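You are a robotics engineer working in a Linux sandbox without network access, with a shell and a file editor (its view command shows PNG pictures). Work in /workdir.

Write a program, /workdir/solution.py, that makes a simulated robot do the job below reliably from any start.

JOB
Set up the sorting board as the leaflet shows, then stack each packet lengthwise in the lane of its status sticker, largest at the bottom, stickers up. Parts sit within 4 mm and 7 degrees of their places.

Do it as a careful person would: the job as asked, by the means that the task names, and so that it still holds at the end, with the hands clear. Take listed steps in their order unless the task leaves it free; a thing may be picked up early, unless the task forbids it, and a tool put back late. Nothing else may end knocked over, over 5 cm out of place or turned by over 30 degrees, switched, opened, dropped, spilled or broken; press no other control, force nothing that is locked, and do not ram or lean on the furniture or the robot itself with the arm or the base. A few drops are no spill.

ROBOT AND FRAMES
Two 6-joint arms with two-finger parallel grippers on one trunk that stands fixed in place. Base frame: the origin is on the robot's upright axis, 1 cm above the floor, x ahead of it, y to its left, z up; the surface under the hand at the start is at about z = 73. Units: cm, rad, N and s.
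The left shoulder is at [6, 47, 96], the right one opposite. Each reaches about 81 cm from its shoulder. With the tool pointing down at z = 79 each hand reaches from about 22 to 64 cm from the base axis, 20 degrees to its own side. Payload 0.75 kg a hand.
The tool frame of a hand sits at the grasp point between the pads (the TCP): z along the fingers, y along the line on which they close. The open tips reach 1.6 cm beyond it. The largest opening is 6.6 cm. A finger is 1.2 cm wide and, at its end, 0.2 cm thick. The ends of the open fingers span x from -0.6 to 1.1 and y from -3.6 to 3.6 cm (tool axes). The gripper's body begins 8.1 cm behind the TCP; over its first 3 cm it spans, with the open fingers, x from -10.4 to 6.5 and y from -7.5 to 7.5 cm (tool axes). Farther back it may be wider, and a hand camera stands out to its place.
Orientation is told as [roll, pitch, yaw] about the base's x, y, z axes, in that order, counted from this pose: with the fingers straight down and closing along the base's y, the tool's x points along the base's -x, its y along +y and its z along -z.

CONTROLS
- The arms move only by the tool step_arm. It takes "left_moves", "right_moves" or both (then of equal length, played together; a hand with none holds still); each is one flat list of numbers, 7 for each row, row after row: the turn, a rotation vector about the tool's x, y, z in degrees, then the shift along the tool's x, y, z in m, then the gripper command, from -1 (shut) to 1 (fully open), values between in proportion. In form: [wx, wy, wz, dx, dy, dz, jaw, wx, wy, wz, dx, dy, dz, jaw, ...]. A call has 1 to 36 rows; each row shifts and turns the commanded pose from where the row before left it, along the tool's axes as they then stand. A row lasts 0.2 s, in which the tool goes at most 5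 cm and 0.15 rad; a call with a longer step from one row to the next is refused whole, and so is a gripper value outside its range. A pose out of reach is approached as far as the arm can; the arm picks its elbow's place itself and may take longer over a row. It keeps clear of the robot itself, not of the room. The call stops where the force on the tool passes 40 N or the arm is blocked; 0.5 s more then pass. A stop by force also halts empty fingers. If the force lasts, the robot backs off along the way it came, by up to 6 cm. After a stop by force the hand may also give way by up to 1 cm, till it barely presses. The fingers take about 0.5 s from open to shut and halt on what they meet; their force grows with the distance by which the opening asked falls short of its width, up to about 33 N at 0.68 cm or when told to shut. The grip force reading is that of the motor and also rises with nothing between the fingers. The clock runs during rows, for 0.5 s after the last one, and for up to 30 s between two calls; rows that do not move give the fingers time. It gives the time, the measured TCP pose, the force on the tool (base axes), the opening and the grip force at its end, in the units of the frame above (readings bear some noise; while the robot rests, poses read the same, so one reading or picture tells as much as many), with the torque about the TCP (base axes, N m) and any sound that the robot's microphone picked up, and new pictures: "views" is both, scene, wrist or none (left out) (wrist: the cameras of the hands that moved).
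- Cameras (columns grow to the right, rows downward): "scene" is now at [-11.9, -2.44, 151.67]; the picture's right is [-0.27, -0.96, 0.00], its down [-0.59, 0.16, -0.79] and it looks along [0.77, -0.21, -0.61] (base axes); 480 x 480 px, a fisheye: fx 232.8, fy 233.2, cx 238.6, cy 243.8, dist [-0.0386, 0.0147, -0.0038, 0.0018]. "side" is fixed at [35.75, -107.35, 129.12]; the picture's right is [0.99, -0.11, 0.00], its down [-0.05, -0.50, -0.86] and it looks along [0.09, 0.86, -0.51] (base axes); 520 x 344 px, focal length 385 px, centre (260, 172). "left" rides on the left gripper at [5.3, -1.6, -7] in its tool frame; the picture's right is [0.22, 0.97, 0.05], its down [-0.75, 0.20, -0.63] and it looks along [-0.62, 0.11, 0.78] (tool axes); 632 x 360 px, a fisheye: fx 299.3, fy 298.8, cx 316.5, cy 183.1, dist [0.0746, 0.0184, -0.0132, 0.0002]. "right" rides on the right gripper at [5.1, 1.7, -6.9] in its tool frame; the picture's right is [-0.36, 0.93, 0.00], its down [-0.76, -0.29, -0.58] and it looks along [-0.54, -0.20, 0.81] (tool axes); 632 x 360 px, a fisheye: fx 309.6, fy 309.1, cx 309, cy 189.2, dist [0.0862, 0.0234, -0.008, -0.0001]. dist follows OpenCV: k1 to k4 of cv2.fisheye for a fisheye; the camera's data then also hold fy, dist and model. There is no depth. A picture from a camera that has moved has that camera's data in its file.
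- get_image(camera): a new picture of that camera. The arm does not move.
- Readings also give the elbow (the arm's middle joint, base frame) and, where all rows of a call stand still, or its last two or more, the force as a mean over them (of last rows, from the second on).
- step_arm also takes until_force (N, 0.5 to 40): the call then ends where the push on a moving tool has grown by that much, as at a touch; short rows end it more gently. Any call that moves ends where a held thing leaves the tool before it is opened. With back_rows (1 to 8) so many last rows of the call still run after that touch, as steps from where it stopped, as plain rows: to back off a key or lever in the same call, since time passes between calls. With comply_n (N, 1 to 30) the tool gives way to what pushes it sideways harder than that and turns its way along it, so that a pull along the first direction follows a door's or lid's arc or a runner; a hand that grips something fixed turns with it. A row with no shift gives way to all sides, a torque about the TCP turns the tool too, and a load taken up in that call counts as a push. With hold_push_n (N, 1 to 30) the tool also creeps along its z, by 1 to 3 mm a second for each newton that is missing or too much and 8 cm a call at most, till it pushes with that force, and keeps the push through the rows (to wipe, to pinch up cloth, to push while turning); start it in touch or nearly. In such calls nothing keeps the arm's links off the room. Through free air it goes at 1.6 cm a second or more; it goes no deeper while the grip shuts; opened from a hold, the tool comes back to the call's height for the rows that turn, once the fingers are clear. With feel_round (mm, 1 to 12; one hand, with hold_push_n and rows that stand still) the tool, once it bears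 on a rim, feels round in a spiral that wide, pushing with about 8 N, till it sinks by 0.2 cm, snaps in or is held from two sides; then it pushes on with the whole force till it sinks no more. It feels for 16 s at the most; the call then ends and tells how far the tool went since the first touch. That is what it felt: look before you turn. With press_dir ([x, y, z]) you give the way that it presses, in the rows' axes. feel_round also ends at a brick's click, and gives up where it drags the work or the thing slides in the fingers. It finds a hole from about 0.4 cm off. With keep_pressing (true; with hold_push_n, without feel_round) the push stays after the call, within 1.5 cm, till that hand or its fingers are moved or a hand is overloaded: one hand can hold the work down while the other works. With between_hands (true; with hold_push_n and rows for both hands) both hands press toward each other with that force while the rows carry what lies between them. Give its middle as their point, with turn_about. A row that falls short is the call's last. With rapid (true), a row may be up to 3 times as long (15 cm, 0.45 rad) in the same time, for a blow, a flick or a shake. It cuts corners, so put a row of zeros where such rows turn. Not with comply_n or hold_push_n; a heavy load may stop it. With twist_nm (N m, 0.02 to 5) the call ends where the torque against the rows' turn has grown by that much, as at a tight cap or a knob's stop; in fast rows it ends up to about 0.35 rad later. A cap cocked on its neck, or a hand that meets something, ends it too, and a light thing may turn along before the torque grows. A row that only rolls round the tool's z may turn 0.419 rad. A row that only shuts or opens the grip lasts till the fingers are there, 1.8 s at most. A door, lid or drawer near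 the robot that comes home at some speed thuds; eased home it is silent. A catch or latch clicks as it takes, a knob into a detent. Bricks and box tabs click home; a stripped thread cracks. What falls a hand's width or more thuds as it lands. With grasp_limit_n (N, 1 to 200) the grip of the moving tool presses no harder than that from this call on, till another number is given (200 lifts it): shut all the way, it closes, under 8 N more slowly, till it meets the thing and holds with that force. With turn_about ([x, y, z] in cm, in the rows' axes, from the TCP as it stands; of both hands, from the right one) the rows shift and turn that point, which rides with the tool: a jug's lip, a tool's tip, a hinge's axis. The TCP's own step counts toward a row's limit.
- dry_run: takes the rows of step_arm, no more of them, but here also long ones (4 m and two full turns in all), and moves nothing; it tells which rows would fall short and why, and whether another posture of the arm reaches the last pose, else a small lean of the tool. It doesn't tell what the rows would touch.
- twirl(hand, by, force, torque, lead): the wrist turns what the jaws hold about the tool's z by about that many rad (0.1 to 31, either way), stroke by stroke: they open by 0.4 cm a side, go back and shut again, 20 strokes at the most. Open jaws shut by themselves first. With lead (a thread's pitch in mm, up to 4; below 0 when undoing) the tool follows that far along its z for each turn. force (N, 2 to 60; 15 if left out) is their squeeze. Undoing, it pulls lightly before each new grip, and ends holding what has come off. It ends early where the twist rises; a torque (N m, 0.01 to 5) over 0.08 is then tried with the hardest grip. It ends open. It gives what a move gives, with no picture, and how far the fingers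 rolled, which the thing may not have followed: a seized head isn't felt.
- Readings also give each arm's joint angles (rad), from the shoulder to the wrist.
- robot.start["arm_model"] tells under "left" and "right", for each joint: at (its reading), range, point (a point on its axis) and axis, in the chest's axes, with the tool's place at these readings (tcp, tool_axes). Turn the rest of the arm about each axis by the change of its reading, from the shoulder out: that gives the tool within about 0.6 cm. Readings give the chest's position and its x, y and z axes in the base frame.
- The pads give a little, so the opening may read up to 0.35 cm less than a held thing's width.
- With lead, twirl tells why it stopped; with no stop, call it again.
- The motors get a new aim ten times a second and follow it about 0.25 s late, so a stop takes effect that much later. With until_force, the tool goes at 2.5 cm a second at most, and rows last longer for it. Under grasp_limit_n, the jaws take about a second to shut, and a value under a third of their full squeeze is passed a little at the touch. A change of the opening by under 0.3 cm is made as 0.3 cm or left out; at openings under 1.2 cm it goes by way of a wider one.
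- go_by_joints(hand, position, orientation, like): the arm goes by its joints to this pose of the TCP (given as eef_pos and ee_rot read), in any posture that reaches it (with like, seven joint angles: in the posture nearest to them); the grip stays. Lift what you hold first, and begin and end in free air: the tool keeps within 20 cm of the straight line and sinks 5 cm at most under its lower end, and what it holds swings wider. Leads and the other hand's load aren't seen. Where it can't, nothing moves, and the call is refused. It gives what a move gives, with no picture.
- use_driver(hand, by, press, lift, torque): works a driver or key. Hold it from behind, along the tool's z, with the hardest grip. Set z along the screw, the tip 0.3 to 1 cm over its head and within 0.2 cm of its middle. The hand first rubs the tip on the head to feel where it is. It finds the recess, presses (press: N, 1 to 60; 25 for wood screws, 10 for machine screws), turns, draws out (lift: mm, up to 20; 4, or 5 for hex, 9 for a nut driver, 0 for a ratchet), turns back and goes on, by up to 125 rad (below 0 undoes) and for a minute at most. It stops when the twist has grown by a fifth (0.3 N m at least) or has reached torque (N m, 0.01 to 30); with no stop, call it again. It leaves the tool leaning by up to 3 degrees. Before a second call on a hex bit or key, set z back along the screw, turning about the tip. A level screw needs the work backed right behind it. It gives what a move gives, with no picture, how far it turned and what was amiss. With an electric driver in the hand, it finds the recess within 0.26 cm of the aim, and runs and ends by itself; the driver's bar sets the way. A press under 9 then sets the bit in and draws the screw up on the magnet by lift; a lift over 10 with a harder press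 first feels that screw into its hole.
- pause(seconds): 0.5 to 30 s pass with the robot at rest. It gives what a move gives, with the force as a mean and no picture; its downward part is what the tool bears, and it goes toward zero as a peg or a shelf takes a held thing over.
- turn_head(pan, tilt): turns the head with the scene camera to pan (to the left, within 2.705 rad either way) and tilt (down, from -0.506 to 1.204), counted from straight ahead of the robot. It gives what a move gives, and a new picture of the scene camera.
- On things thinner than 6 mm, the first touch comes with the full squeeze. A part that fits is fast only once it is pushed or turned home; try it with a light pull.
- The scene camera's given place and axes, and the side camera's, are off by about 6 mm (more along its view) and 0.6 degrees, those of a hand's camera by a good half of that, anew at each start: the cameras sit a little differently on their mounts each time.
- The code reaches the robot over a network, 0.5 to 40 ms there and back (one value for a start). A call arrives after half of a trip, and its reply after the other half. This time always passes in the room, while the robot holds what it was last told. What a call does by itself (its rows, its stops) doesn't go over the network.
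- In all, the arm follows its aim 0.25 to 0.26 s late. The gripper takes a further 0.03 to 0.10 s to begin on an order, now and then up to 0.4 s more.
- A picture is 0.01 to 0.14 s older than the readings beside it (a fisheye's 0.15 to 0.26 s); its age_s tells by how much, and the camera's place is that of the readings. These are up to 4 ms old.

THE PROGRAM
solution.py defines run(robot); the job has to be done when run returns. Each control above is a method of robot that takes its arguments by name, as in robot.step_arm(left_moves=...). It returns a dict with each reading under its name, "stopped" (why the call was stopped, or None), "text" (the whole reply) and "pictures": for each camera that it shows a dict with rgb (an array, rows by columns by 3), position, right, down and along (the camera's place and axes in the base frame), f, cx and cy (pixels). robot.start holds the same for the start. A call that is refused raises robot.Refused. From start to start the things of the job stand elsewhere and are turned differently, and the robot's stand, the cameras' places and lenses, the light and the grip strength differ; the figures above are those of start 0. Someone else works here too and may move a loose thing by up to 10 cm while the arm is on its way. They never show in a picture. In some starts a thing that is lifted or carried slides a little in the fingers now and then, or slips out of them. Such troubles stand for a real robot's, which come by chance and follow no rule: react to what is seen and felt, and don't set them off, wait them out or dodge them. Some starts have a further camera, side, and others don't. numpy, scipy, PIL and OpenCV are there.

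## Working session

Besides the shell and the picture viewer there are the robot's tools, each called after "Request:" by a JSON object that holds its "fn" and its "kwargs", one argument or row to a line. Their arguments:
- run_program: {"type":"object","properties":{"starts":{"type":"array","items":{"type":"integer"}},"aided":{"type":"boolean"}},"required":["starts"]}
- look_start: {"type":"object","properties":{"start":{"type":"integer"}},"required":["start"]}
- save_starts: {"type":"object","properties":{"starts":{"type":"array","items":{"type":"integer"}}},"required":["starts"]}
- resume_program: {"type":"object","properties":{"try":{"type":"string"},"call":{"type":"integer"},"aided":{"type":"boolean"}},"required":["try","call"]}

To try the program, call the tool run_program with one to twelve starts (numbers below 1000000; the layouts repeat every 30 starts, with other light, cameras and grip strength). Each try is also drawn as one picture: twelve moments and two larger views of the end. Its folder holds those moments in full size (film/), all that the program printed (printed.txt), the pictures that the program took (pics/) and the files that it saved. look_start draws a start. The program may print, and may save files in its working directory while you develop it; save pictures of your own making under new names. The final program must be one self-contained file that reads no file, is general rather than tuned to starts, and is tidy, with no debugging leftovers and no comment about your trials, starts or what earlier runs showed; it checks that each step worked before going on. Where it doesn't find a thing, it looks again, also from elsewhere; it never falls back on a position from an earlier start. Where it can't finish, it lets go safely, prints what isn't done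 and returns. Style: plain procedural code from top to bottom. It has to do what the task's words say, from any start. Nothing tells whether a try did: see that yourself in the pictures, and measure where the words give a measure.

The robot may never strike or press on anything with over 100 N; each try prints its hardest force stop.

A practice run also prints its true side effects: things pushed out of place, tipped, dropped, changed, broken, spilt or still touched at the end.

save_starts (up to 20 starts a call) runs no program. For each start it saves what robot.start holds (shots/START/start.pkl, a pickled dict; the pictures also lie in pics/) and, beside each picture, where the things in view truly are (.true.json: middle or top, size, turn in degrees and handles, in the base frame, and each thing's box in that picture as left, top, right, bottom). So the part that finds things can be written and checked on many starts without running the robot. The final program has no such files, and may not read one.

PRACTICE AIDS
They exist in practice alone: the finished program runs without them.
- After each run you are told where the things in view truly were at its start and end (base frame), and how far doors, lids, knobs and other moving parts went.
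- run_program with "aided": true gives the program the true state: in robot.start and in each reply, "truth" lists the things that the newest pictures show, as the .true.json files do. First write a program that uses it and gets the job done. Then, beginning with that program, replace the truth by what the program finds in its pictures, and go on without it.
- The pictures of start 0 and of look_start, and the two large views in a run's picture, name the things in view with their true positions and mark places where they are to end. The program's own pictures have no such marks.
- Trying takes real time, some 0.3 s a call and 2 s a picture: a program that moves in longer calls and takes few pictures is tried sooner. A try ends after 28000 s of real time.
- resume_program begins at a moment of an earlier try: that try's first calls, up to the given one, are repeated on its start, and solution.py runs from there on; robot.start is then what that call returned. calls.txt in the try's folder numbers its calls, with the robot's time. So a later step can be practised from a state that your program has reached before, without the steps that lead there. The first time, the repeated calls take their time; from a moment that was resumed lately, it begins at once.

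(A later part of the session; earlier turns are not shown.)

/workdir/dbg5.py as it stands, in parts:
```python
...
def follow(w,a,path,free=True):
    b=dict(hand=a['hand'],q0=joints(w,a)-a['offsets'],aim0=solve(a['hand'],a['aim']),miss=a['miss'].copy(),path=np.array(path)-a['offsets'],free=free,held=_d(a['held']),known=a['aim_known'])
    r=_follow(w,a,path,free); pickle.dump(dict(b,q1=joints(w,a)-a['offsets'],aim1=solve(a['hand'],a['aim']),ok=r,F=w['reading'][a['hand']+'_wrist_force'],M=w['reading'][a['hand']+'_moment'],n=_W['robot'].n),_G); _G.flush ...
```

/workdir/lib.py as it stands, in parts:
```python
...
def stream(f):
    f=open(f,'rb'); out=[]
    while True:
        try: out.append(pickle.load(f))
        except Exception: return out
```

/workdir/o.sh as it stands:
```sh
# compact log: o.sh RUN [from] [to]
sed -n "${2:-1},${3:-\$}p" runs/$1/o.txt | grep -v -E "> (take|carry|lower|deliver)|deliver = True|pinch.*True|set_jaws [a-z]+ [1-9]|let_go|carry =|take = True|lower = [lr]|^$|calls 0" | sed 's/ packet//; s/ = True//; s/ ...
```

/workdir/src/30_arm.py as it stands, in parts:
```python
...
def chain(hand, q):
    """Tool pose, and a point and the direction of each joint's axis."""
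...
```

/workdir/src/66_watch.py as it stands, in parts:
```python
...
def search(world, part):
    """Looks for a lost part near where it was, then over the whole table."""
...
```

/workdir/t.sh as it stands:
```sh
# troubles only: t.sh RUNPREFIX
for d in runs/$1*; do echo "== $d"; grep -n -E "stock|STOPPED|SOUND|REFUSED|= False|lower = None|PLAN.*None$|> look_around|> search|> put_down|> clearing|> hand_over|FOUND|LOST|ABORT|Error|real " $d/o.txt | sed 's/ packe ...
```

Request:
{"fn": "run_program", "kwargs": {
  "starts": [68,73,78,51,93,37]
}}

```text
start 68: the program ran to its end; ended at 2375 s after 1048 calls; force stops 0; side effects: none; picture: runs/018_start68/film.png
truly, at the start (base frame, cm): short lane divider middle [36.9, -4.0, 75.7], turned -168.0 degrees; short lane divider middle [41.9, -22.8, 75.7], turned -3.0 degrees; short lane divider middle [44.5, -3.7, 75.7], turned -1.0 degrees; short lane divider middle [49.3, -22.8, 75.7], turned -4.0 degrees; yellow lane sign middle [72.8, -40.8, 76.6], turned -89.0 degrees; blue lane sign middle [69.5, 19.4, 76.6], turned 92.0 degrees; green lane sign middle [67.3, 30.4, 76.6], turned -85.0 degrees; red lane sign middle [74.0, -51.5, 76.6], turned 97.0 degrees; large done packet middle [39.6, 32.0, 75.4], turned -107.0 degrees; large problem packet middle [41.7, 10.9, 75.6], turned -87.0 degrees; large in process packet middle [41.5, 20.3, 75.5], turned -82.0 degrees; large pending packet middle [49.4, -56.8, 75.3], turned -101.0 degrees; medium pending packet middle [50.6, -38.8, 74.9], turned 57.0 degrees; medium problem packet middle [59.5, 14.1, 75.2], turned 99.0 degrees; medium done packet middle [51.4, -49.7, 75.0], turned -103.0 degrees; small in process packet middle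 [59.3, 34.3, 74.6], turned -95.0 degrees
truly, at the end (base frame, cm): short lane divider middle [62.6, -11.1, 76.5], turned 95.0 degrees; short lane divider middle [64.3, -32.0, 76.5], turned -85.0 degrees; short lane divider middle [61.4, -0.6, 76.5], turned -85.0 degrees; short lane divider middle [63.4, -21.5, 76.5], turned -85.0 degrees; yellow lane sign middle [50.7, 3.6, 76.9], turned -84.0 degrees; blue lane sign middle [51.7, -6.9, 76.9], turned 95.0 degrees; green lane sign middle [52.7, -17.3, 76.9], turned -85.0 degrees; red lane sign middle [53.7, -27.7, 76.9], turned -85.0 degrees; large done packet middle [62.8, -16.3, 76.2], turned -85.0 degrees; large problem packet middle [64.0, -26.6, 76.4], turned -85.0 degrees; large in process packet middle [61.8, -6.0, 76.3], turned -85.0 degrees; large pending packet middle [60.9, 4.5, 76.1], turned -84.0 degrees; medium pending packet middle [61.0, 4.4, 80.1], turned -85.0 degrees; medium problem packet middle [63.9, -26.5, 81.0], turned -85.0 degrees; medium done packet middle [62.7, -16.2, 80.4], turned -85.0 degrees; small in process packet middle [61.7, -5.8, 80.3], turned -85.0 degrees

start 73: the program ran to its end; ended at 1742 s after 814 calls; force stops 2, the hardest at 46 N; side effects: none; picture: runs/018_start73/film.png
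truly, at the start (base frame, cm): short lane divider middle [36.1, 0.3, 76.9], turned 1.0 degrees; short lane divider middle [33.1, -20.3, 76.9], turned -4.0 degrees; short lane divider middle [41.8, -5.2, 76.9], turned -10.0 degrees; short lane divider middle [40.9, -25.6, 76.9], turned 152.0 degrees; yellow lane sign middle [61.7, -49.5, 77.8], turned -97.0 degrees; blue lane sign middle [59.6, -58.0, 77.8], turned -96.0 degrees; green lane sign middle [68.9, 11.5, 77.8], turned 83.0 degrees; red lane sign middle [69.1, 21.5, 77.8], turned 84.0 degrees; large done packet middle [44.7, 26.2, 76.7], turned -98.0 degrees; large problem packet middle [41.5, 12.5, 76.8], turned -96.0 degrees; large in process packet middle [36.4, -42.3, 76.7], turned 68.0 degrees; large pending packet middle [33.6, -59.7, 76.6], turned -106.0 degrees; medium pending packet middle [43.0, 19.5, 76.2], turned 82.0 degrees; medium problem packet middle [61.2, 17.3, 76.5], turned -95.0 degrees; medium done packet middle [32.6, -51.2, 76.3], turned -116.0 degrees; small in process packet middle [61.6, 27.4, 76.0], turned 142.0 degrees
truly, at the end (base frame, cm): short lane divider middle [57.8, -8.6, 77.7], turned -97.0 degrees; short lane divider middle [55.5, -27.3, 77.7], turned -97.0 degrees; short lane divider middle [56.7, -17.9, 77.7], turned -97.0 degrees; short lane divider middle [54.5, -36.6, 77.7], turned 83.0 degrees; yellow lane sign middle [49.1, -2.8, 78.1], turned -97.0 degrees; blue lane sign middle [48.0, -12.1, 78.1], turned 83.0 degrees; green lane sign middle [46.9, -21.5, 78.1], turned 83.0 degrees; red lane sign middle [45.8, -30.8, 78.1], turned 83.0 degrees; large done packet middle [56.1, -22.7, 77.4], turned -97.0 degrees; large problem packet middle [55.1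, -32.0, 77.6], turned -97.0 degrees; large in process packet middle [57.3, -13.2, 77.5], turned -97.0 degrees; large pending packet middle [58.1, -3.9, 77.3], turned -97.0 degrees; medium pending packet middle [58.0, -3.9, 80.9], turned -97.0 degrees; medium problem packet middle [55.0, -32.0, 81.7], turned -97.0 degrees; medium done packet middle [56.0, -22.6, 81.2], turned -97.0 degrees; small in process packet middle [57.1, -13.3, 81.1], turned -97.0 degrees

start 78: the program ran to its end; ended at 246 s after 100 calls; force stops 0; side effects: none; picture: runs/018_start78/film.png
truly, at the start (base frame, cm): short lane divider middle [36.0, 10.8, 76.0], turned -5.0 degrees; short lane divider middle [30.4, -15.3, 76.0], turned -9.0 degrees; short lane divider middle [43.9, 10.3, 76.0], turned 4.0 degrees; short lane divider middle [38.4, -14.9, 76.0], turned 21.0 degrees; yellow lane sign middle [68.4, 25.9, 76.8], turned -99.0 degrees; blue lane sign middle [59.9, -46.2, 76.8], turned -96.0 degrees; green lane sign middle [69.2, 34.8, 76.8], turned -97.0 degrees; red lane sign middle [60.9, -36.4, 76.8], turned -96.0 degrees; large done packet middle [39.2, -28.4, 75.7], turned -93.0 degrees; large problem packet middle [53.7, 40.0, 75.9], turned -100.0 degrees; large in process packet middle [42.3, 26.2, 75.8], turned 105.0 degrees; large pending packet middle [33.3, -49.4, 75.6], turned -88.0 degrees; medium pending packet middle [40.8, 39.8, 75.2], turned -1.0 degrees; medium problem packet middle [54.1, 22.0, 75.5], turned 105.0 degrees; medium done packet middle [30.8, -40.5, 75.3], turned 1.0 degrees; small in process packet middle [59.5, 31.1, 75.0], turned 88.0 degrees
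truly, at the end (base frame, cm): short lane divider middle [36.0, 10.8, 76.0], turned -5.0 degrees; short lane divider middle [30.4, -15.3, 76.0], turned -9.0 degrees; short lane divider middle [43.9, 10.3, 76.0], turned 4.0 degrees; short lane divider middle [38.4, -14.9, 76.0], turned 21.0 degrees; yellow lane sign middle [68.4, 25.9, 76.8], turned -99.0 degrees; blue lane sign middle [59.9, -46.2, 76.8], turned -96.0 degrees; green lane sign middle [69.2, 34.8, 76.8], turned -97.0 degrees; red lane sign middle [60.9, -36.4, 76.8], turned -96.0 degrees; large done packet middle [39.2, -28.4, 75.7], turned -93.0 degrees; large problem packet middle [53.7, 40.0, 75.9], turned -100.0 degrees; large in process packet middle [42.3, 26.2, 75.8], turned 105.0 degrees; large pending packet middle [33.3, -49.4, 75.6], turned -88.0 degrees; medium pending packet middle [40.8, 39.8, 75.2], turned -1.0 degrees; medium problem packet middle [54.1, 22.0, 75.5], turned 105.0 degrees; medium done packet middle [30.8, -40.5, 75.3], turned 1.0 degrees; small in process packet middle [59.5, 31.1, 75.0], turned 88.0 degrees
Not done: large yellow packet is not in its place
Not done: large blue packet is not in its place
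Not done: large green packet is not in its place
Not done: large red packet is not in its place
Not done: medium yellow packet is not in its place
Not done: medium green packet is not in its place
Not done: medium red packet is not in its place
Not done: small yellow packet is not in its place
Not done: small blue packet is not in its place
Not done: small green packet is not in its place
Not done: small red packet is not in its place
Not done: yellow sign is not in its place
Not done: blue sign is not in its place
Not done: green sign is not in its place
Not done: red sign is not in its place
Not done: divider 1 is not in its place
Not done: divider 2 is not in its place
Not done: divider 3 is not in its place
Not done: divider 4 is not in its place

start 51: the program ran to its end; ended at 859 s after 372 calls; force stops 1, the hardest at 40 N; side effects: lane sign blue is still touched; picture: runs/018_start51/film.png
truly, at the start (base frame, cm): short lane divider middle [37.2, 6.0, 76.2], turned -3.0 degrees; short lane divider middle [37.7, -14.3, 76.2], turned 170.0 degrees; short lane divider middle [45.4, 9.8, 76.2], turned -11.0 degrees; short lane divider middle [44.9, -11.3, 76.2], turned -10.0 degrees; yellow lane sign middle [69.6, 35.2, 77.1], turned -89.0 degrees; blue lane sign middle [70.3, 24.4, 77.1], turned 88.0 degrees; green lane sign middle [67.2, -46.5, 77.1], turned 88.0 degrees; red lane sign middle [67.7, -36.4, 77.1], turned -92.0 degrees; large done packet middle [43.6, 40.8, 75.9], turned 85.0 degrees; large problem packet middle [42.3, 23.3, 76.1], turned -95.0 degrees; large in process packet middle [41.3, -30.6, 76.0], turned 92.0 degrees; large pending packet middle [41.2, -47.6, 75.8], turned -106.0 degrees; medium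 pending packet middle [46.5, -37.7, 75.4], turned 86.0 degrees; medium problem packet middle [62.2, 29.0, 75.7], turned -91.0 degrees; medium done packet middle [47.9, 30.8, 75.5], turned -104.0 degrees; small in process packet middle [61.3, 38.6, 75.2], turned 147.0 degrees
truly, at the end (base frame, cm): short lane divider middle [60.3, -5.6, 77.0], turned -93.0 degrees; short lane divider middle [59.4, -25.5, 77.0], turned 88.0 degrees; short lane divider middle [60.8, 4.3, 77.0], turned 87.0 degrees; short lane divider middle [59.9, -15.5, 77.0], turned -93.0 degrees; yellow lane sign middle [51.1, 9.7, 77.4], turned -92.0 degrees; blue lane sign middle [50.7, 2.0, 78.8], turned 88.0 degrees; green lane sign middle [50.3, -10.1, 77.4], turned 88.0 degrees; red lane sign middle [49.8, -20.1, 77.4], turned -93.0 degrees; large done packet middle [43.6, 40.8, 75.9], turned 85.0 degrees; large problem packet middle [42.3, 23.3, 76.1], turned -95.0 degrees; large in process packet middle [41.3, -30.6, 76.0], turned 92.0 degrees; large pending packet middle [41.2, -47.6, 75.8], turned -106.0 degrees; medium pending packet middle [46.5, -37.7, 75.4], turned 86.0 degrees; medium problem packet middle [62.2, 29.0, 75.7], turned -91.0 degrees; medium done packet middle [47.9, 30.8, 75.5], turned -104.0 degrees; small in process packet middle [61.3, 38.6, 75.2], turned 147.0 degrees
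ABORT trouble

start 93: the program ran to its end; ended at 1806 s after 824 calls; force stops 3, the hardest at 40 N; side effects: none; picture: runs/018_start93/film.png
truly, at the start (base frame, cm): short lane divider middle [38.4, 9.2, 75.6], turned -4.0 degrees; short lane divider middle [38.4, -12.2, 75.6], turned -2.0 degrees; short lane divider middle [45.4, 7.6, 75.6], turned 1.0 degrees; short lane divider middle [47.0, 44.4, 75.6], turned 97.0 degrees; yellow lane sign middle [72.3, 27.0, 76.5], turned -93.0 degrees; blue lane sign middle [69.9, -33.4, 76.5], turned -91.0 degrees; green lane sign middle [69.6, -43.8, 76.5], turned -91.0 degrees; red lane sign middle [71.5, 37.6, 76.5], turned -91.0 degrees; large done packet middle [62.6, 32.1, 75.3], turned 92.0 degrees; large problem packet middle [47.0, 25.6, 75.5], turned -110.0 degrees; large in process packet middle [44.4, -27.6, 75.4], turned -94.0 degrees; large pending packet middle [42.4, -47.7, 75.2], turned -92.0 degrees; medium pending packet middle [46.3, 37.1, 74.8], turned 103.0 degrees; medium problem packet middle [58.4, 41.3, 75.1], turned 116.0 degrees; medium done packet middle [62.7, 24.8, 74.9], turned 90.0 degrees; small in process packet middle [45.4, -15.1, 74.6], turned -33.0 degrees
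truly, at the end (base frame, cm): short lane divider middle [61.9, -2.8, 76.4], turned -91.0 degrees; short lane divider middle [61.4, -23.2, 76.4], turned -91.0 degrees; short lane divider middle [61.5, -13.1, 76.4], turned -91.0 degrees; short lane divider middle [62.3, 7.3, 76.4], turned -91.0 degrees; yellow lane sign middle [52.1, 12.6, 76.8], turned -91.0 degrees; blue lane sign middle [52.0, 2.5, 76.8], turned -91.0 degrees; green lane sign middle [51.7, -7.7, 76.8], turned -92.0 degrees; red lane sign middle [51.5, -18.0, 76.8], turned -91.0 degrees; large done packet middle [61.6, -8.1, 76.1], turned -92.0 degrees; large problem packet middle [61.5, -18.2, 76.3], turned -92.0 degrees; large in process packet middle [61.9, 2.4, 76.2], turned -92.0 degrees; large pending packet middle [62.3, 12.3, 76.0], turned -91.0 degrees; medium pending packet middle [62.3, 12.5, 79.9], turned -91.0 degrees; medium problem packet middle [61.6, -18.1, 80.8], turned -92.0 degrees; medium done packet middle [61.7, -7.9, 80.2], turned -91.0 degrees; small in process packet middle [61.8, 2.2, 80.1], turned -92.0 degrees

start 37: the program ran to its end; ended at 2294 s after 1040 calls; force stops 0; side effects: none; picture: runs/018_start37/film.png
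truly, at the start (base frame, cm): short lane divider middle [33.2, -10.8, 77.2], turned -2.0 degrees; short lane divider middle [36.4, -31.4, 77.2], turned 7.0 degrees; short lane divider middle [39.7, -10.7, 77.2], turned 0.0 degrees; short lane divider middle [41.8, -30.0, 77.2], turned 1.0 degrees; yellow lane sign middle [62.0, 10.3, 78.1], turned -91.0 degrees; blue lane sign middle [61.8, 20.1, 78.1], turned 86.0 degrees; green lane sign middle [62.9, -61.9, 78.1], turned 90.0 degrees; red lane sign middle [62.9, -51.3, 78.1], turned -90.0 degrees; large done packet middle [40.4, 22.7, 76.9], turned -91.0 degrees; large problem packet middle [38.3, 5.9, 77.1], turned -86.0 degrees; large in process packet middle [39.3, -46.2, 77.0], turned 88.0 degrees; large pending packet middle [36.0, -66.9, 76.8], turned 85.0 degrees; medium pending packet middle [34.6, 14.8, 76.4], turned 80.0 degrees; medium problem packet middle [50.6, 14.6, 76.7], turned -76.0 degrees; medium done packet middle [38.2, -56.6, 76.5], turned 169.0 degrees; small in process packet middle [69.7, 18.5, 76.2], turned 94.0 degrees
truly, at the end (base frame, cm): short lane divider middle [54.3, -21.1, 78.0], turned -90.0 degrees; short lane divider middle [54.4, -41.9, 78.0], turned -90.0 degrees; short lane divider middle [54.4, -10.7, 78.0], turned -90.0 degrees; short lane divider middle [54.3, -31.5, 78.0], turned -90.0 degrees; yellow lane sign middle [43.9, -5.4, 78.5], turned -90.0 degrees; blue lane sign middle [43.9, -15.9, 78.5], turned -90.0 degrees; green lane sign middle [44.0, -26.2, 78.5], turned -90.0 degrees; red lane sign middle [43.9, -36.7, 78.5], turned 90.0 degrees; large done packet middle [54.3, -26.3, 77.7], turned -91.0 degrees; large problem packet middle [54.0, -36.8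, 77.9], turned -90.0 degrees; large in process packet middle [54.2, -15.8, 77.8], turned -90.0 degrees; large pending packet middle [54.3, -5.5, 77.6], turned -90.0 degrees; medium pending packet middle [54.2, -5.5, 81.6], turned -90.0 degrees; medium problem packet middle [54.1, -36.8, 82.5], turned -90.0 degrees; medium done packet middle [54.2, -26.2, 81.9], turned -90.0 degrees; small in process packet middle [54.3, -15.9, 81.8], turned -90.0 degrees
```

```bash
cd /workdir && sh t.sh 018
```

```text
== runs/018_start37
1 #98 stock True k 1.043 [ 54.3 -21.86 75.43] -0.9 ('yellow', 'blue', 'green', 'red') missing []
15 #105 STOPPED stopped in row 11 (right hand): the held thing left the tool; the commanded pose is now the measured one
16 #105 glide right 1.20 = False calls 1 mm [ 1.1 -0.8 1.3] deg 0.5 F [2. 1. 2.]
21 #107 > search divider 1
22 #107 > look_around [ 36.4 -31.8 85.4]
47 #118 FOUND divider 1 [ 36.44 -31.72 74.52] up [-0. -0. 1.]
320 #328 lower = None 
322 #329 deliver = False 
324 #330 > hand_over left move(l[l53 tip[-0. -2.2 4.9] r0 c0.0] -> r[l-22 tip[0. 1.8 4. ] r0 c0.6] at [ 33.4 -5. 100.2] yaw -154 last False 
342 #348 > hand_over right move(r[l-70 tip[-0. 1.6 0.8] r0 c0.0] -> l[l15 tip[0. 0. 4.] r0 c6.1] at [ 35.3 8.9 109.7] yaw -165 last False c1
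360 #367 > hand_over left move(l[l74 tip[-0. -1.5 3.2] r0 c0.0] -> r[l-15 tip[0. 1.8 4. ] r0 c0.3] at [ 30.8 2.3 109.1] yaw 178 last False c
378 #384 > hand_over right move(r[l15 tip[ 0. -1.7 2. ] r0 c0.0] -> l[l-7 tip[0. 0.6 4. ] r0 c6.0] at [ 46.2 -4. 106.7] yaw 25 last False c1
396 #405 > hand_over left move(l[l6 tip[-0. -0.8 1.5] r0 c0.0] -> r[l-7 tip[0. 0. 4.5] r0 c0.2] at [ 47.4 6.5 109.7] yaw 1 last False c6.5)
414 #422 > hand_over right move(r[l8 tip[-0. 0. 1.6] r0 c0.0] -> l[l-7 tip[0. 0. 4.5] r0 c6.2] at [ 48.1 5.7 109.2] yaw 0 last False c12.5)
432 #440 > hand_over left move(l[l-82 tip[-0. 1.6 2.7] r0 c0.0] -> r[l0 tip[ 0. -1.8 4. ] r0 c0.3] at [ 49.2 -4.3 100.8] yaw 10 last False c
450 #457 > put_down right
457 #462 > look_around [ 34.4 -12.7 77.1]
459 #472 confirm blue sign = False seat mm [-106.4 54.4 8.2] deg 44.4
461 #472 confirm blue sign 0.33 = False seat mm [-106.4 54.4 8.2] deg 44.4
488 #472 FOUND blue sign [32.4 -9.18 74.83] up [ 1. -0.09 -0.04]
505 #482 STOPPED stopped in row 11 (right hand): the held thing left the tool; the commanded pose is now the measured one
506 #482 glide right 1.20 = False calls 1 mm [1. 1.1 2.4] deg 0.3 F [2. 1. 0.]
511 #484 > search blue sign
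512 #484 > look_around [36.4 -9.5 82.6]
537 #510 FOUND blue sign [33.13 -8.1 74.78] up [-1. 0.02 -0.01]
557 #519 > hand_over right move(r[l-7 tip[0.1 2.3 3. ] r0 c4.4] -> l[l52 tip[ 0. -2.3 5. ] r0 c5.3] at [ 39.7 -4.6 109.4] yaw 97 last False 
575 #538 > hand_over left move(l[l54 tip[ 0. -2.2 5. ] r0 c0.0] -> r[l-15 tip[0. 1.2 4. ] r0 c0.2] at [ 41.9 -3.7 109.4] yaw -172 last False
593 #556 > hand_over right move(r[l-78 tip[0. 0.7 1.7] r0 c0.0] -> l[l52 tip[ 0. -2.3 5. ] r0 c5.3] at [ 34.5 4.3 109.6] yaw -154 last False
611 #578 > hand_over left move(l[l-53 tip[-0. 2.4 1.1] r0 c0.0] -> r[l7 tip[ 0. -0.6 4. ] r0 c0.2] at [ 43.7 10.1 109.1] yaw 13 last False c
629 #596 > hand_over right move(r[l81 tip[-0. -1.1 2.5] r0 c0.0] -> l[l-52 tip[0. 2.3 5. ] r0 c5.3] at [ 41.7 -3.9 105.1] yaw 21 last False 
647 #616 > hand_over left move(l[l48 tip[ 0.1 -2.6 1.1] r0 c0.0] -> r[l0 tip[0. 0.6 4. ] r0 c0.2] at [ 40.1 2.8 106.1] yaw 158 last False c6
665 #635 > hand_over right move(r[l-0 tip[ 0. -0.7 2.1] r0 c0.0] -> l[l52 tip[ 0. -2.3 5. ] r0 c5.3] at [ 45.7 -2.9 107.5] yaw 2 last False 
683 #654 > hand_over left move(l[l-53 tip[0. 2.3 1. ] r0 c0.0] -> r[l7 tip[ 0. -0.6 4. ] r0 c0.2] at [ 46.5 4.2 103.3] yaw -7 last False c6.
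701 #671 > put_down right
708 #676 > look_around [ 34. -20.1 82.5]
710 #687 confirm blue sign = False seat mm [-98.1 -13. 26.2] deg 121.6
712 #687 confirm blue sign 0.33 = False seat mm [-98.1 -13. 26.2] deg 121.6
737 #687 FOUND blue sign [ 33.97 -19.33 77.91] up [ 0. 1. -0.]
1298:END 2294.2 #1040 real 2353 cpu 166
ly:1/2.0 lb:1/0.7 lg:2/2.6 lr:1/2.3 my:2/2.9 mg:1/1.8 mr:2/0.9 sy:1/1.7 sb:2/1.8 sg:1/1.8 sr:1/1.9 ys:1/2.4 bs:4/1.1 gs:1/1.0 rs:1/0.5 d1:2/1.5 d2:1/2.8 d3:1/1.3 d4:1/1.6 
== runs/018_start51
1 #99 stock True k 0.997 [60.24 -5.99 74.35] -3.0 ('yellow', 'blue', 'green', 'red') missing []
268 #309 STOPPED stopped in row 11 (left hand): the force on the tool passed its limit at 40 N (the readings are from after the stop); the c
269 #309 glide left 1.20 = False calls 1 mm [ -3.1 -0.6 -50.5] deg 2.6 F [-2. 0. -1.]
276 #315 lower = None 
278 #316 deliver = False 
283 #321 lower = None 
285 #322 deliver = False 
290 #328 lower = None 
292 #329 deliver = False 
299 #339 glide left 0.70 = False calls 1 mm [ 1.2 -0.1 6.7] deg 0.5 F [1. 0. 8.]
300 #339 lower = None 
302 #340 deliver = False 
310 #350 settle left = False calls 1 mm [ 1.7 -0.9 6.5] deg 0.8 F [ 7. -3. 12.]
311 #350 lower = None 
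313 #351 deliver = False 
321 #361 settle left = False calls 1 mm [ 1.8 -0.6 6.3] deg 0.6 F [ 1. 2. 10.]
322 #361 lower = None 
324 #362 deliver = False 
331 #372 glide left 0.70 = False calls 1 mm [ 0.1 -0.1 6.5] deg 0.7 F [-4. 4. 9.]
332 #372 lower = None 
333:ABORT trouble
342:END 859.1 #372 real 888 cpu 60
ys:1/1.4 gs:1/2.1 rs:1/2.2 d1:1/1.1 d2:1/1.3 d3:1/1.0 d4:1/1.6 
== runs/018_start68
1 #98 stock True k 1.046 [63.05 -9.96 73.9 ] 6.6 ('yellow', 'blue', 'green', 'red') missing []
366 #393 STOPPED stopped in row 5 (right hand): the held thing left the tool; the commanded pose is now the measured one
367 #393 glide right 1.20 = False calls 1 mm [ -3.3 -1.7 -54.3] deg 0.8 F [ 6. -0. 1.]
393 #417 confirm large red = False seat mm [-187.4 395.2 -7. ] deg 2.1
395 #418 take = False 
396 #418 > look_around [41.7 11.6 75.7]
400 #430 confirm large red = False seat mm [-187.4 395.2 -7. ] deg 2.1
402 #430 confirm large red 0.33 = False seat mm [-187.4 395.2 -7. ] deg 2.1
425 #430 FOUND large red [41.33 5.92 73.24] up [ 0. -0.01 1. ]
568 #512 STOPPED stopped in row 17 (left hand): the held thing left the tool; the commanded pose is now the measured one
569 #512 deliver = False 
571 #513 > put_down left
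578 #519 > look_around [45.5 28.7 73.4]
580 #529 confirm large yellow = False seat mm [-129.8 247.3 -4.6] deg 9.2
582 #529 confirm large yellow 0.33 = False seat mm [-129.8 247.3 -4.6] deg 9.2
607 #529 LOST large yellow
610 #529 > search large yellow
611 #529 > look_around [45.5 28.7 73.4]
636 #541 LOST large yellow
670 #565 FOUND large yellow [43.4 -0.96 72.95] up [ 0. -0. 1.]
751 #609 deliver = False 
754 #610 deliver = False 
756 #611 > put_down right
757 #612 STOPPED stopped in row 8 (right hand): the held thing left the tool; the commanded pose is now the measured one
763 #615 > look_around [63.1 -4.5 86.4]
765 #642 confirm large blue = False seat mm [ 5.6 0.5 125.1] deg 6.4
767 #642 confirm large blue 0.33 = False seat mm [ 5.6 0.5 125.1] deg 6.4
804 #642 FOUND large blue [64.79 -4.85 79.65] up [ 0.02 0.16 -0.99]
857 #676 > hand_over right move(r[l30 tip[ 0. -4.3 1. ] r0 c2.2] -> l[l0 tip[0. 0. 2.8] r0 c6.2] at [ 34.9 -1.3 105. ] yaw 21 last False c14
861 #684 > hand_over right move(r[l30 tip[ 0. -4.2 1. ] r0 c0.0] -> l[l0 tip[0. 0. 2.8] r0 c6.2] at [ 29.6 -0.6 108.4] yaw 23 last False c12
865 #691 > hand_over right move(r[l30 tip[ 0. -4.2 1. ] r0 c0.0] -> l[l0 tip[0. 0. 2.8] r0 c6.2] at [ 37.4 -11.2 105.9] yaw 19 last False c1
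869 #698 > hand_over right move(r[l30 tip[ 0. -4.2 1. ] r0 c0.0] -> l[l0 tip[0. 0. 2.8] r0 c6.2] at [ 35.1 -8.5 106.5] yaw 21 last False c12
873 #703 > hand_over right move(r[l30 tip[ 0. -4.2 1. ] r0 c0.0] -> l[l0 tip[0. 0. 2.8] r0 c6.2] at [ 46.3 -6.2 103.4] yaw 15 last False c12
877 #710 > hand_over right move(r[l30 tip[ 0. -4.2 1. ] r0 c0.0] -> l[l0 tip[0. 0. 2.8] r0 c6.2] at [ 46.4 -6.2 100.9] yaw 16 last False c12
881 #717 > hand_over right move(r[l30 tip[ 0. -4.2 1. ] r0 c0.0] -> l[l0 tip[0. 0. 2.8] r0 c6.2] at [ 39.1 -1.5 102.9] yaw 22 last False c12
885 #722 > hand_over right move(r[l30 tip[ 0. -4.2 1. ] r0 c0.0] -> l[l0 tip[0. 0. 2.8] r0 c6.2] at [ 49.5 -2.2 108.5] yaw 12 last False c12
889 #727 > put_down right
896 #732 > look_around [41.4 -3.8 81.5]
898 #754 confirm large blue = False seat mm [-213.7 52.8 64.9] deg 100.9
900 #754 confirm large blue 0.33 = False seat mm [-213.7 52.8 64.9] deg 100.9
929 #754 FOUND large blue [42.58 -2.67 77.87] up [ 0.01 -0.01 -1. ]
948 #767 > hand_over left move(l[l-30 tip[0. 1.4 2. ] r0 c0.4] -> r[l30 tip[ 0. -4.3 3.8] r0 c1.8] at [ 48.7 -6.6 102.3] yaw -174 last False
1416:END 2374.7 #1048 real 2369 cpu 205
ly:3/1.7 lb:4/2.7 lg:2/0.7 lr:2/2.1 my:2/2.1 mg:1/2.6 mr:2/1.6 sy:2/2.0 sb:2/3.5 sg:2/2.4 sr:1/2.4 ys:3/1.8 bs:1/0.9 gs:2/1.2 rs:1/0.8 d1:1/2.1 d2:2/2.0 d3:1/2.3 d4:1/2.5 
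== runs/018_start73
1 #103 stock True k 0.938 [ 56.47 -18.29 75.5 ] -7.0 ('yellow', 'blue', 'green', 'red') missing []
254 #322 STOPPED stopped in row 5 (left hand): the force on the tool passed its limit at 46 N (the readings are from after the stop); the co
255 #322 glide left 1.20 = False calls 1 mm [ 6.6 0.2 -57.4] deg 1.9 F [-6. 2. -5.]
260 #325 STOPPED stopped in row 6 (left hand): the force on the tool passed its limit at 40 N (the readings are from after the stop); the co
261 #325 deliver = False 
1002:END 1741.9 #814 real 1741 cpu 108
ly:2/1.9 lb:1/2.9 lg:2/1.0 lr:2/2.8 my:2/1.9 mg:1/0.7 mr:2/1.3 sy:2/2.3 sb:2/1.2 sg:1/0.9 sr:1/0.6 ys:1/1.7 bs:1/1.8 gs:2/1.3 rs:2/0.9 d1:1/1.7 d2:2/0.9 d3:1/2.0 d4:1/1.4 
== runs/018_start78
1 #99 stock False k 0.962 [55.61 -5.56 74.36] -6.5 None missing ['large yellow', 'large blue packet', 'large green packet', 'large red packe
2:END 246.3 #100 real 226 cpu 11

== runs/018_start93
1 #107 stock True k 1.020 [61.47 -2.9 74.1 ] -1.7 ('yellow', 'blue', 'green', 'red') missing []
151 #235 STOPPED stopped in row 5 (left hand): the force on the tool passed its limit at 40 N (the readings are from after the stop); the co
152 #235 glide left 1.20 = False calls 1 mm [ 3.4 -0.6 -60.3] deg 1.2 F [ 9. 0. -2.]
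157 #238 STOPPED stopped in row 6 (left hand): the force on the tool passed its limit at 40 N (the readings are from after the stop); the co
158 #238 deliver = False 
161 #240 STOPPED stopped in row 5 (left hand): the force on the tool passed its limit at 40 N (the readings are from after the stop); the co
162 #240 deliver = False 
986 #782 inspect = False 
1077:END 1806.3 #824 real 1833 cpu 122
ly:2/1.8 lb:2/1.3 lg:2/1.7 lr:2/1.5 my:1/1.9 mg:2/0.9 mr:2/1.2 sy:2/0.4 sb:3/1.6 sg:2/0.4 sr:1/1.4 ys:1/1.3 bs:1/2.0 gs:1/0.9 rs:2/0.9 d1:1/3.0 d2:1/2.2 d3:1/1.4 d4:1/3.2 
```

```bash
cd /workdir && sh o.sh 018_start68 350 380; echo ...; sh o.sh 018_start68 555 580; echo ...; sh o.sh 018_start68 738 766; echo ...; sh o.sh 018_start68 840 866;  echo ...; sh o.sh 018_start68 934 990
```

```text
384 confirm blue sign seat mm [0.4 0.9 0.8] deg 0.4
384 PLAN red sign move(r[l-7 tip[0. 0. 4.1] r32 c4.3] -> r[l-7 tip[0. 0. 4.1] r0 c0.2] at [54.6 -26.7 73.9] yaw -173 last True c4.5)
388 fit30 red sign v1 sup 0.79 paint 1.00 n 114 mm [-0.1 -0.2 1. ] deg [0. 0.3 0.4]
388 confirm red sign seat mm [179.8 -257.3 -4.9] deg 1.7
389 glide right mm [0.7 0.9 -0.4] deg 0.2 F [2. 0. 2.]
390 fit31 red sign v1 sup 0.76 paint 1.00 n 110 mm [-0.4 0.1 -0.1] deg [0.1 0. -0. ]
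390 confirm red sign seat mm [179.4 -257.2 -5. ] deg 1.7
391 glide right mm [-0.5 0.4 0.3] deg 0.2 F [4. 1. 3.]
392 set_jaws right 0 open 1.40 N 9.7
393 STOPPED stopped in row 5 (right hand): the held thing left the tool; the commanded pose is now the measured one
393 glide right 1.20 = False mm [-3.3 -1.7 -54.3] deg 0.8 F [6. -0. 1.]
394 set_jaws right 0 open 0.40 N 33.5
399 go_to_see left red sign 
402 glide right mm [0.6 0.3 1. ] deg 0.6 F [2. 1. 2.]
405 glide right mm [1. -0.2 0.4] deg 0.3 F [3. 1. 3.]
406 glide right 0.35 mm [0.1 -0.4 -0. ] deg 0.3 F [2. -0. 4.]
407 glide right 0.35 False mm [0.1 0.6 2.5] deg 0.2 F [-10. -3. 3.]
...
506 confirm large yellow seat mm [-217.8 -134.3 -6.1] deg 66.7
507 glide left mm [0.7 1. 0.3] deg 0.3 F [-5. 8. 3.]
508 fit71 large yellow v1 sup paint 0.92 n 270 mm [0.3 -0.9 -0. ] deg [-0.2 -0.2 -0. ]
508 confirm large yellow seat mm [-217.7 -135.1 -6.1] deg 66.7
509 glide left mm [1.1 1.2 1.3] deg 0.2 F [-5. 10. 3.]
510 set_jaws left 0 open 5.70 N 9.8
511 glide left 1.20 mm [0.2 2.9 -2.7] deg 0.6 F [4. -5. -7.]
512 STOPPED stopped in row 17 (left hand): the held thing left the tool; the commanded pose is now the measured one
512 deliver = False 
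513 plan_carry left True = move(l[l30 tip[0. -4.6 3.5] r0 c0.0] -> l[l30 tip[0. -4.6 3.5] r-2 c1.8] at [61.3 5.6 73.9] yaw -83 last True c1.8) 
513 > put_down left
516 glide left 0.50 mm [-4.6 -0.2 -1.5] deg 0.5 F [-4. 2. 2.]
518 glide left 1.20 mm [-0.7 -1.6 3. ] deg 0.7 F [-0. 1. -5.]
519 put_down = None 
519 > look_around [45.5 28.7 73.4]
529 fit72 large yellow v5 sup 0.07 paint 0.28 n 1737 mm [0.2 -1.2 0.1] deg [-0. -0.1 -0.6]
529 confirm large yellow = False seat mm [-129.8 247.3 -4.6] deg 9.2
...
603 confirm large blue seat mm [-226.1 158.3 -7.6] deg 53.3
604 glide right mm [1.8 0.4 0.7] deg 0.8 F [1. 0. 2.]
605 fit149 large blue v1 sup 0.73 paint 0.91 n 266 mm [-0.3 -0.3 0.3] deg [-0.2 -0.1 -0.3]
605 confirm large blue seat mm [-226.5 158.1 -7.4] deg 53.0
606 glide right mm [1.2 0.4 0. ] deg 0.3 F [0. -1. 3.]
607 set_jaws right 0 open 5.46 N 9.6
608 glide right 1.20 mm [1. 0.1 -3.6] deg 0.6 F [1. 3. -7.]
609 deliver = False 
609 plan_carry right True = move(r[l30 tip[0. -4.2 3.8] r0 c0.0] -> r[l30 tip[0. -4.2 3.8] r0 c1.2] at [62.5 -4.8 73.9] yaw -83 last True c1.2) 
610 deliver = False 
611 plan_carry right True = move(r[l30 tip[0. -4.2 3.8] r0 c0.0] -> r[l30 tip[0. -4.2 3.8] r0 c1.2] at [62.5 -4.8 73.9] yaw -83 last True c1.2) 
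611 > put_down right
612 STOPPED stopped in row 8 (right hand): the held thing left the tool; the commanded pose is now the measured one
614 glide right 1.20 mm [1.2 -3. 19.1] deg 2.3 F [-11. -10. -3.]
615 put_down = None 
615 > look_around [63.1 -4.5 86.4]
642 fit150 large blue v11 sup 0.21 paint 0.23 n 1991 mm [3. 1.6 0.9] deg [-0.1 -0.4 -0.7]
642 confirm large blue = False seat mm [5.6 0.5 125.1] deg 6.4
642 fit151 large blue v11 sup 0.22 paint 0.23 n 1994 mm [2.8 4. 1.3] deg [-2.4 -1.1 -1. ]
...
668 PLAN large blue move(r[l30 tip[0. -4.3 1. ] r0 c2.2] -> l[l0 tip[0. 0. 2.8] r0 c6.2] at [34.9 -1.3 105. ] yaw 21 last False c14.6)
671 fit184 large blue v1 sup 0.76 paint 1.00 n 99 mm [1. 0.8 0.4] deg [-0. -0.4 -0.2]
671 confirm large blue seat mm [28.1 -2.8 12.3] deg 179.5
672 glide right mm [-1.4 -0.2 -2.5] deg 0.4 F [-4. -5. 3.]
673 fit185 large blue v1 sup 0.68 paint 0.89 n 133 mm [0.3 0. -0.5] deg [0. -0.5 0.2]
673 confirm large blue seat mm [28.7 -2.8 11.8] deg 179.5
674 glide right mm [0.7 1.2 0.6] deg 0.3 F [-13. -12. 3.]
675 set_jaws right 0 open 5.49 N 9.5
676 glide right 1.20 mm [-1.7 -1.6 -6.8] deg 0.8 F [-1. -0. -7.]
676 > hand_over right move(r[l30 tip[0. -4.3 1. ] r0 c2.2] -> l[l0 tip[0. 0. 2.8] r0 c6.2] at [34.9 -1.3 105. ] yaw 21 last False c14.6)
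680 go_to_see left large blue 
682 hand_over = right 
684 plan_carry right True = move(r[l30 tip[0. -4.2 1. ] r0 c0.0] -> l[l0 tip[0. 0. 2.8] r0 c6.2] at [29.6 -0.6 108.4] yaw 23 last False c12.4) 
684 > hand_over right move(r[l30 tip[0. -4.2 1. ] r0 c0.0] -> l[l0 tip[0. 0. 2.8] r0 c6.2] at [29.6 -0.6 108.4] yaw 23 last False c12.4)
687 go_to_see left large blue 
689 hand_over = right 
691 plan_carry right True = move(r[l30 tip[0. -4.2 1. ] r0 c0.0] -> l[l0 tip[0. 0. 2.8] r0 c6.2] at [37.4 -11.2 105.9] yaw 19 last False c12.4) 
691 > hand_over right move(r[l30 tip[0. -4.2 1. ] r0 c0.0] -> l[l0 tip[0. 0. 2.8] r0 c6.2] at [37.4 -11.2 105.9] yaw 19 last False c12.4)
694 go_to_see left large blue 
...
759 fit213 large blue v1 sup 0.77 paint 1.00 n 91 mm [0.4 -1.2 0.6] deg [-0.2 -0. 0.2]
759 confirm large blue seat mm [-194.8 42. -5.7] deg 179.6
760 glide left mm [-2.1 -1.2 0.9] deg 0.5 F [2. -1. 3.]
763 settle left [0.2 0.2 0.3] calls 3 mm [-0.4 0.2 1.4] deg 0.4 F [-0. 0. 2.]
764 fit214 large blue v1 sup 0.72 paint 1.00 n 83 mm [-0.4 0.8 -0.6] deg [-0.1 -0.1 0.1]
764 confirm large blue seat mm [-195.1 42.7 -6.3] deg 179.4
765 glide left mm [-1.7 -0.4 -0.8] deg 0.5 F [2. -1. 1.]
766 set_jaws left 0 open 5.46 N 10.0
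767 glide left 1.20 mm [-0.5 1.8 -3.1] deg 0.6 F [-0. -0. -7.]
767 > hand_over left move(l[l-30 tip[0. 1.4 2. ] r0 c0.4] -> r[l30 tip[0. -4.3 3.8] r0 c1.8] at [48.7 -6.6 102.3] yaw -174 last False c8.4)
769 go_to_see right large blue 
776 glide right mm [0.3 0.1 -2.7] deg 0.3 F [10. 1. -5.]
777 settle right [0.2 0.2 0.3] mm [0.6 0. 1.5] deg 0.7 F [3. 0. -4.]
780 glide right mm [-0.3 0.6 -1. ] deg 0.4 F [-1. -2. -5.]
781 set_jaws right 0 open 5.46 N 9.8
783 glide left 1.20 mm [-1.1 1.4 -2.1] deg 0.8 F [8. -7. -1.]
785 fit215 large blue v2 sup 0.58 paint 0.87 n 329 mm [1.9 0.3 -5.7] deg [-3.4 0.1 -1.1]
785 hand_over = right 
786 plan_carry right True = move(r[l27 tip[-0. -4.4 3.7] r0 c0.0] -> r[l27 tip[-0. -4.4 3.7] r0 c1.4] at [62.5 -4.8 73.9] yaw -83 last True c1.4) 
790 glide right mm [-1.8 -1.3 -4.6] deg 0.8 F [2. 2. 2.]
792 settle right calls 2 mm [-0.6 -0.5 -4.2] deg 0.6 F [5. 6. -6.]
794 glide right mm [-0.5 -1.3 -1.3] deg 0.3 F [13. 14. -6.]
795 settle right mm [-0.2 -0.9 -1.5] deg 0.3 F [-4. -3. -2.]
797 glide right 1.20 mm [0.8 0.2 2.4] deg 0.4 F [-1. -0. -4.]
799 fit221 large blue v1 sup 0.76 paint 0.94 n 205 mm [-0.4 -1.5 -0.3] deg [-0. -0.1 -0. ]
799 confirm large blue seat mm [-0.6 -1.5 -0.3] deg 0.1
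799 PLAN medium red move(l[l-15 tip[0. -4.3 3.2] r12 c5.0] -> l[l-15 tip[0. -4.3 3.2] r0 c5.0] at [38. 8. 73.] yaw -15 last False c8.2)
799 PLAN medium green move(r[l22 tip[0. -1. 2.3] r0 c0.3] -> r[l22 tip[0. -1. 2.3] r0 c0.7] at [63.7 -15.2 78.5] yaw -83 last True c1.0)
801 fit222 medium green v1 sup 0.68 paint 0.95 n 166 mm [-0.5 -1.1 -1.6] deg [-0. -0.1 0.6]
801 confirm medium green seat mm [-148.2 -321.6 -54.4] deg 17.7
802 glide right mm [1.1 -0.2 2.1] deg 0.3 F [2. -0. 3.]
803 fit223 medium green v1 sup 0.67 paint 1.00 n 214 mm [1. -0.1 -0.2] deg [-0. -0.1 -0.2]
```

```bash
cd /workdir && ls runs/018_start68 | grep -v ck_ ; ls runs/018_start68/pics | wc -l; sed -n '509,520p;606,616p' runs/018_start68/calls.txt | cut -c1-260; cat > m58.py <<'EOF'
from lib import *
import sys
F=stream('runs/%s/follow.pkl'%sys.argv[1]); a,b=map(int,sys.argv[2:4])
for f in F:
    if a<=f['n']<=b:
        h=f['hand']; T=lambda q:chain(h,q)[0]
        print(f['n'],h,f['held'],f['ok'],'n',len(f['path']),'from',T(f['q0'])[:3,3].round(1),'to',T(f['path'][-1])[:3,3].round(1),'err',(T(f['q1'])-T(f['path'][-1]))[:3,3].round(2),'q',f['q1'].round(2),'F',np.round(f['F']),'M',np.round(f['M'],2))
EOF
python3 m58.py 018_start68 509 518; python3 m58.py 018_start68 606 615;  python3 m58.py 018_start68 676 690
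```

```text
calls.txt
film
film.png
fits.pkl
follow.pkl
lost_430.pkl
lost_529.pkl
lost_541.pkl
lost_565.pkl
lost_642.pkl
lost_754.pkl
o.txt
pics
printed.txt
solution.py
710
509 1124.8 s step_arm
510 1126.4 s step_arm
511 1129.1 s step_arm
512 1133.9 s step_arm
513 1135.9 s pause
514 1136.7 s go_by_joints
515 1140.6 s step_arm
516 1144.2 s step_arm
517 1145.5 s step_arm
518 1148.2 s step_arm
519 1149.2 s step_arm
520 1153.1 s step_arm
606 1337.0 s step_arm
607 1338.7 s step_arm
608 1342.0 s step_arm
609 1347.1 s step_arm
610 1349.4 s step_arm
611 1351.4 s pause
612 1353.8 s step_arm
613 1355.0 s step_arm
614 1357.7 s step_arm
615 1358.6 s step_arm
616 1359.4 s go_by_joints
509 left None True n 3 from [37.7 -7.3 80.8] to [37.6 -7.5 78.9] err [0.13 0.12 0.12] q [-1.04  0.85  1.26 -0.02  0.46  0.06] F [-5. 10.  3.] M [0.15 0.12 0.  ]
511 left large yellow packet True n 9 from [37.6 -7.6 79. ] to [37.7 -7.6 85. ] err [ 0.03  0.28 -0.28] q [-1.04  0.75  1.24 -0.02  0.59  0.06] F [ 4. -5. -7.] M [ 0.18  0.07 -0.03]
512 left large yellow packet False n 23 from [37.7 -7.3 84.7] to [55.7  3.1 85.5] err [-2.58 -1.19  5.48] q [-0.87  0.89  0.75  0.39  1.1  -0.91] F [-9.  9. -2.] M [-0.09 -0.11 -0.06]
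515 left large yellow packet True n 15 from [53.1  2.  90.7] to [40.8 27.1 85.2] err [-0.1  -0.01  0.4 ] q [-0.63  0.14  2.26  0.75  0.33 -1.21] F [ 6. -5. -2.] M [0.16 0.07 0.12]
516 left large yellow packet True n 13 from [40.7 27.1 85.6] to [40.4 27.  78.9] err [-0.46 -0.   -0.15] q [-0.63  0.34  2.28  1.26  0.21 -1.75] F [-4.  2.  2.] M [ 0.09 -0.05  0.02]
518 left None True n 9 from [40.  26.9 78.8] to [40.5 27.  85.1] err [-0.08 -0.16  0.31] q [-0.63  0.14  2.26  0.73  0.32 -1.19] F [-0.  1. -5.] M [-0.14 -0.07 -0.15]
606 right None True n 3 from [35.9  3.1 79.9] to [35.7  3.  78. ] err [0.11 0.04 0.  ] q [ 1.04  0.77  1.43 -0.04  0.49  0.08] F [ 0. -1.  3.] M [-0.17  0.15 -0.02]
608 right large blue packet True n 9 from [35.7  3.1 78. ] to [35.8  3.1 84. ] err [ 0.08  0.01 -0.36] q [ 1.04  0.67  1.4  -0.01  0.63  0.05] F [ 1.  3. -7.] M [ 0.06 -0.08  0.03]
609 right large blue packet False n 21 from [35.9  3.1 83.6] to [57.6 -6.9 85.1] err [ 2.12 -0.64  3.96] q [ 0.74  0.97  0.67 -0.41  1.08  0.87] F [-3. -9. 16.] M [ 0.53  0.06 -0.15]
610 right large blue packet False n 4 from [59.7 -7.5 89.1] to [57.7 -6.8 85.1] err [ 2.04 -0.82  3.81] q [ 0.74  0.98  0.65 -0.41  1.1   0.87] F [ 9. -3. 19.] M [ 0.75 -0.08 -0.09]
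612 right large blue packet False n 19 from [59.7 -7.7 88.9] to [38.6  6.5 85.2] err [ 19.47 -13.08   6.06] q [ 0.78  0.95  0.63 -0.43  1.17  0.92] F [6. 6. 2.] M [-0.11  0.11 -0.09]
614 right None True n 9 from [58.2 -6.5 91.2] to [57.9 -6.6 97.1] err [ 0.24 -0.19  1.92] q [ 0.77  0.96  0.37 -0.4   1.37  0.83] F [-11. -10.  -3.] M [ 0.02 -0.15  0.05]
676 right large blue packet True n 9 from [60.4 -6.2 79.4] to [60.3 -6.2 85.4] err [-0.17 -0.16 -0.67] q [ 0.78  1.05  0.7  -0.61  0.98  1.07] F [-1. -0. -7.] M [ 0.04 -0.1   0.07]
678 right large blue packet True n 47 from [60.1 -6.4 84.7] to [ 34.7  -5.7 108.2] err [-0.1   0.1  -0.21] q [0.57 0.49 1.65 1.81 1.62 0.86] F [ 1. -1.  0.] M [-0.06 -0.03  0.17]
680 left None True n 39 from [ 33.2  61.9 103.9] to [ 24.5  -1.5 113.1] err [0.17 0.24 0.5 ] q [-1.45  0.42  0.89  0.68  1.59 -1.41] F [-2.  9. -4.] M [0.09 0.02 0.1 ]
684 left None True n 39 from [ 24.6  -1.2 113.6] to [ 33.   62.  104.1] err [ 0.1  -0.15 -0.48] q [ 0.48 -0.19  1.86  0.03  1.43  0.5 ] F [-1. -0.  2.] M [-0.1   0.16  0.02]
685 right large blue packet True n 5 from [ 34.6  -5.6 108. ] to [ 28.9  -5.4 111.1] err [ 0.05  0.25 -0.27] q [0.65 0.39 1.72 1.8  1.65 0.6 ] F [ 8.  5. -5.] M [-0.16 -0.06 -0.13]
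687 left None True n 38 from [ 33.1  61.9 103.6] to [ 18.8   0.6 114.3] err [0.39 0.32 0.54] q [-1.62  0.23  1.23  0.88  1.49 -1.51] F [ 1.  9. -4.] M [ 0.13 -0.01  0.16]
```

```bash
cd /workdir && cat > m59.py <<'EOF'
import re,glob,sys
for f in sorted(glob.glob('runs/01[678]*/o.txt')):
    L=open(f).read().split('\n'); k=re.search(r'k (\S+)',L[0]).group(1); out=[]
    for i,l in enumerate(L):
        m=re.search(r'> take (large|medium) (\w+) packet \w\[l(\S+) tip\[(.*?)\]',l)
        if m: cur=m; st=0
        elif '> take' in l: cur=None
        if 'set_jaws' in l and ' 0 = ' in l: N=l.split('N ')[-1]
        if '> lower' in l and cur:
            fs=[x for x in L[i+1:i+4] if ' fit' in x]
            if fs:
                b=max(fs,key=lambda x:float(re.search(r'sup (\S+)',x).group(1))); d=[float(x) for x in re.search(r'deg \[(.*?)\]',b).group(1).split()]
                off=abs(float(cur.group(4).split()[1]))
                if off>2: out.append('%s%s o%.1f N%s %.0f°'%(cur.group(1)[0],cur.group(2)[0],off,N,(d[0]**2+d[1]**2)**.5))
    print(f[5:16],k,' | '.join(out))
EOF
python3 m59.py; ls runs/018_start68/film runs/018_start68/pics | sed -n '1,16p'
```

```text
016_start30 True 
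016_start31 True lg o2.5 N9.7 1°
016_start32 True 
016_start33 True 
017_start34 True lb o4.2 N10.1 7° | mr o2.1 N9.7 0°
017_start35 True mg o3.9 N10.3 14°
017_start36 True lr o2.9 N11.2 1° | mg o3.9 N11.6 0°
017_start38 True 
017_start43 True 
017_start63 True lb o4.2 N9.3 6°
018_start37 True 
018_start51 True 
018_start68 True 
018_start73 True 
018_start78 False 
018_start93 True 
runs/018_start68/film:
00_0s.png
01_49s.png
02_110s.png
03_192s.png
04_340s.png
05_548s.png
06_848s.png
07_1061s.png
08_1311s.png
09_1619s.png
10_1994s.png
11_2375s.png

runs/018_start68/pics:
000_left.json
```

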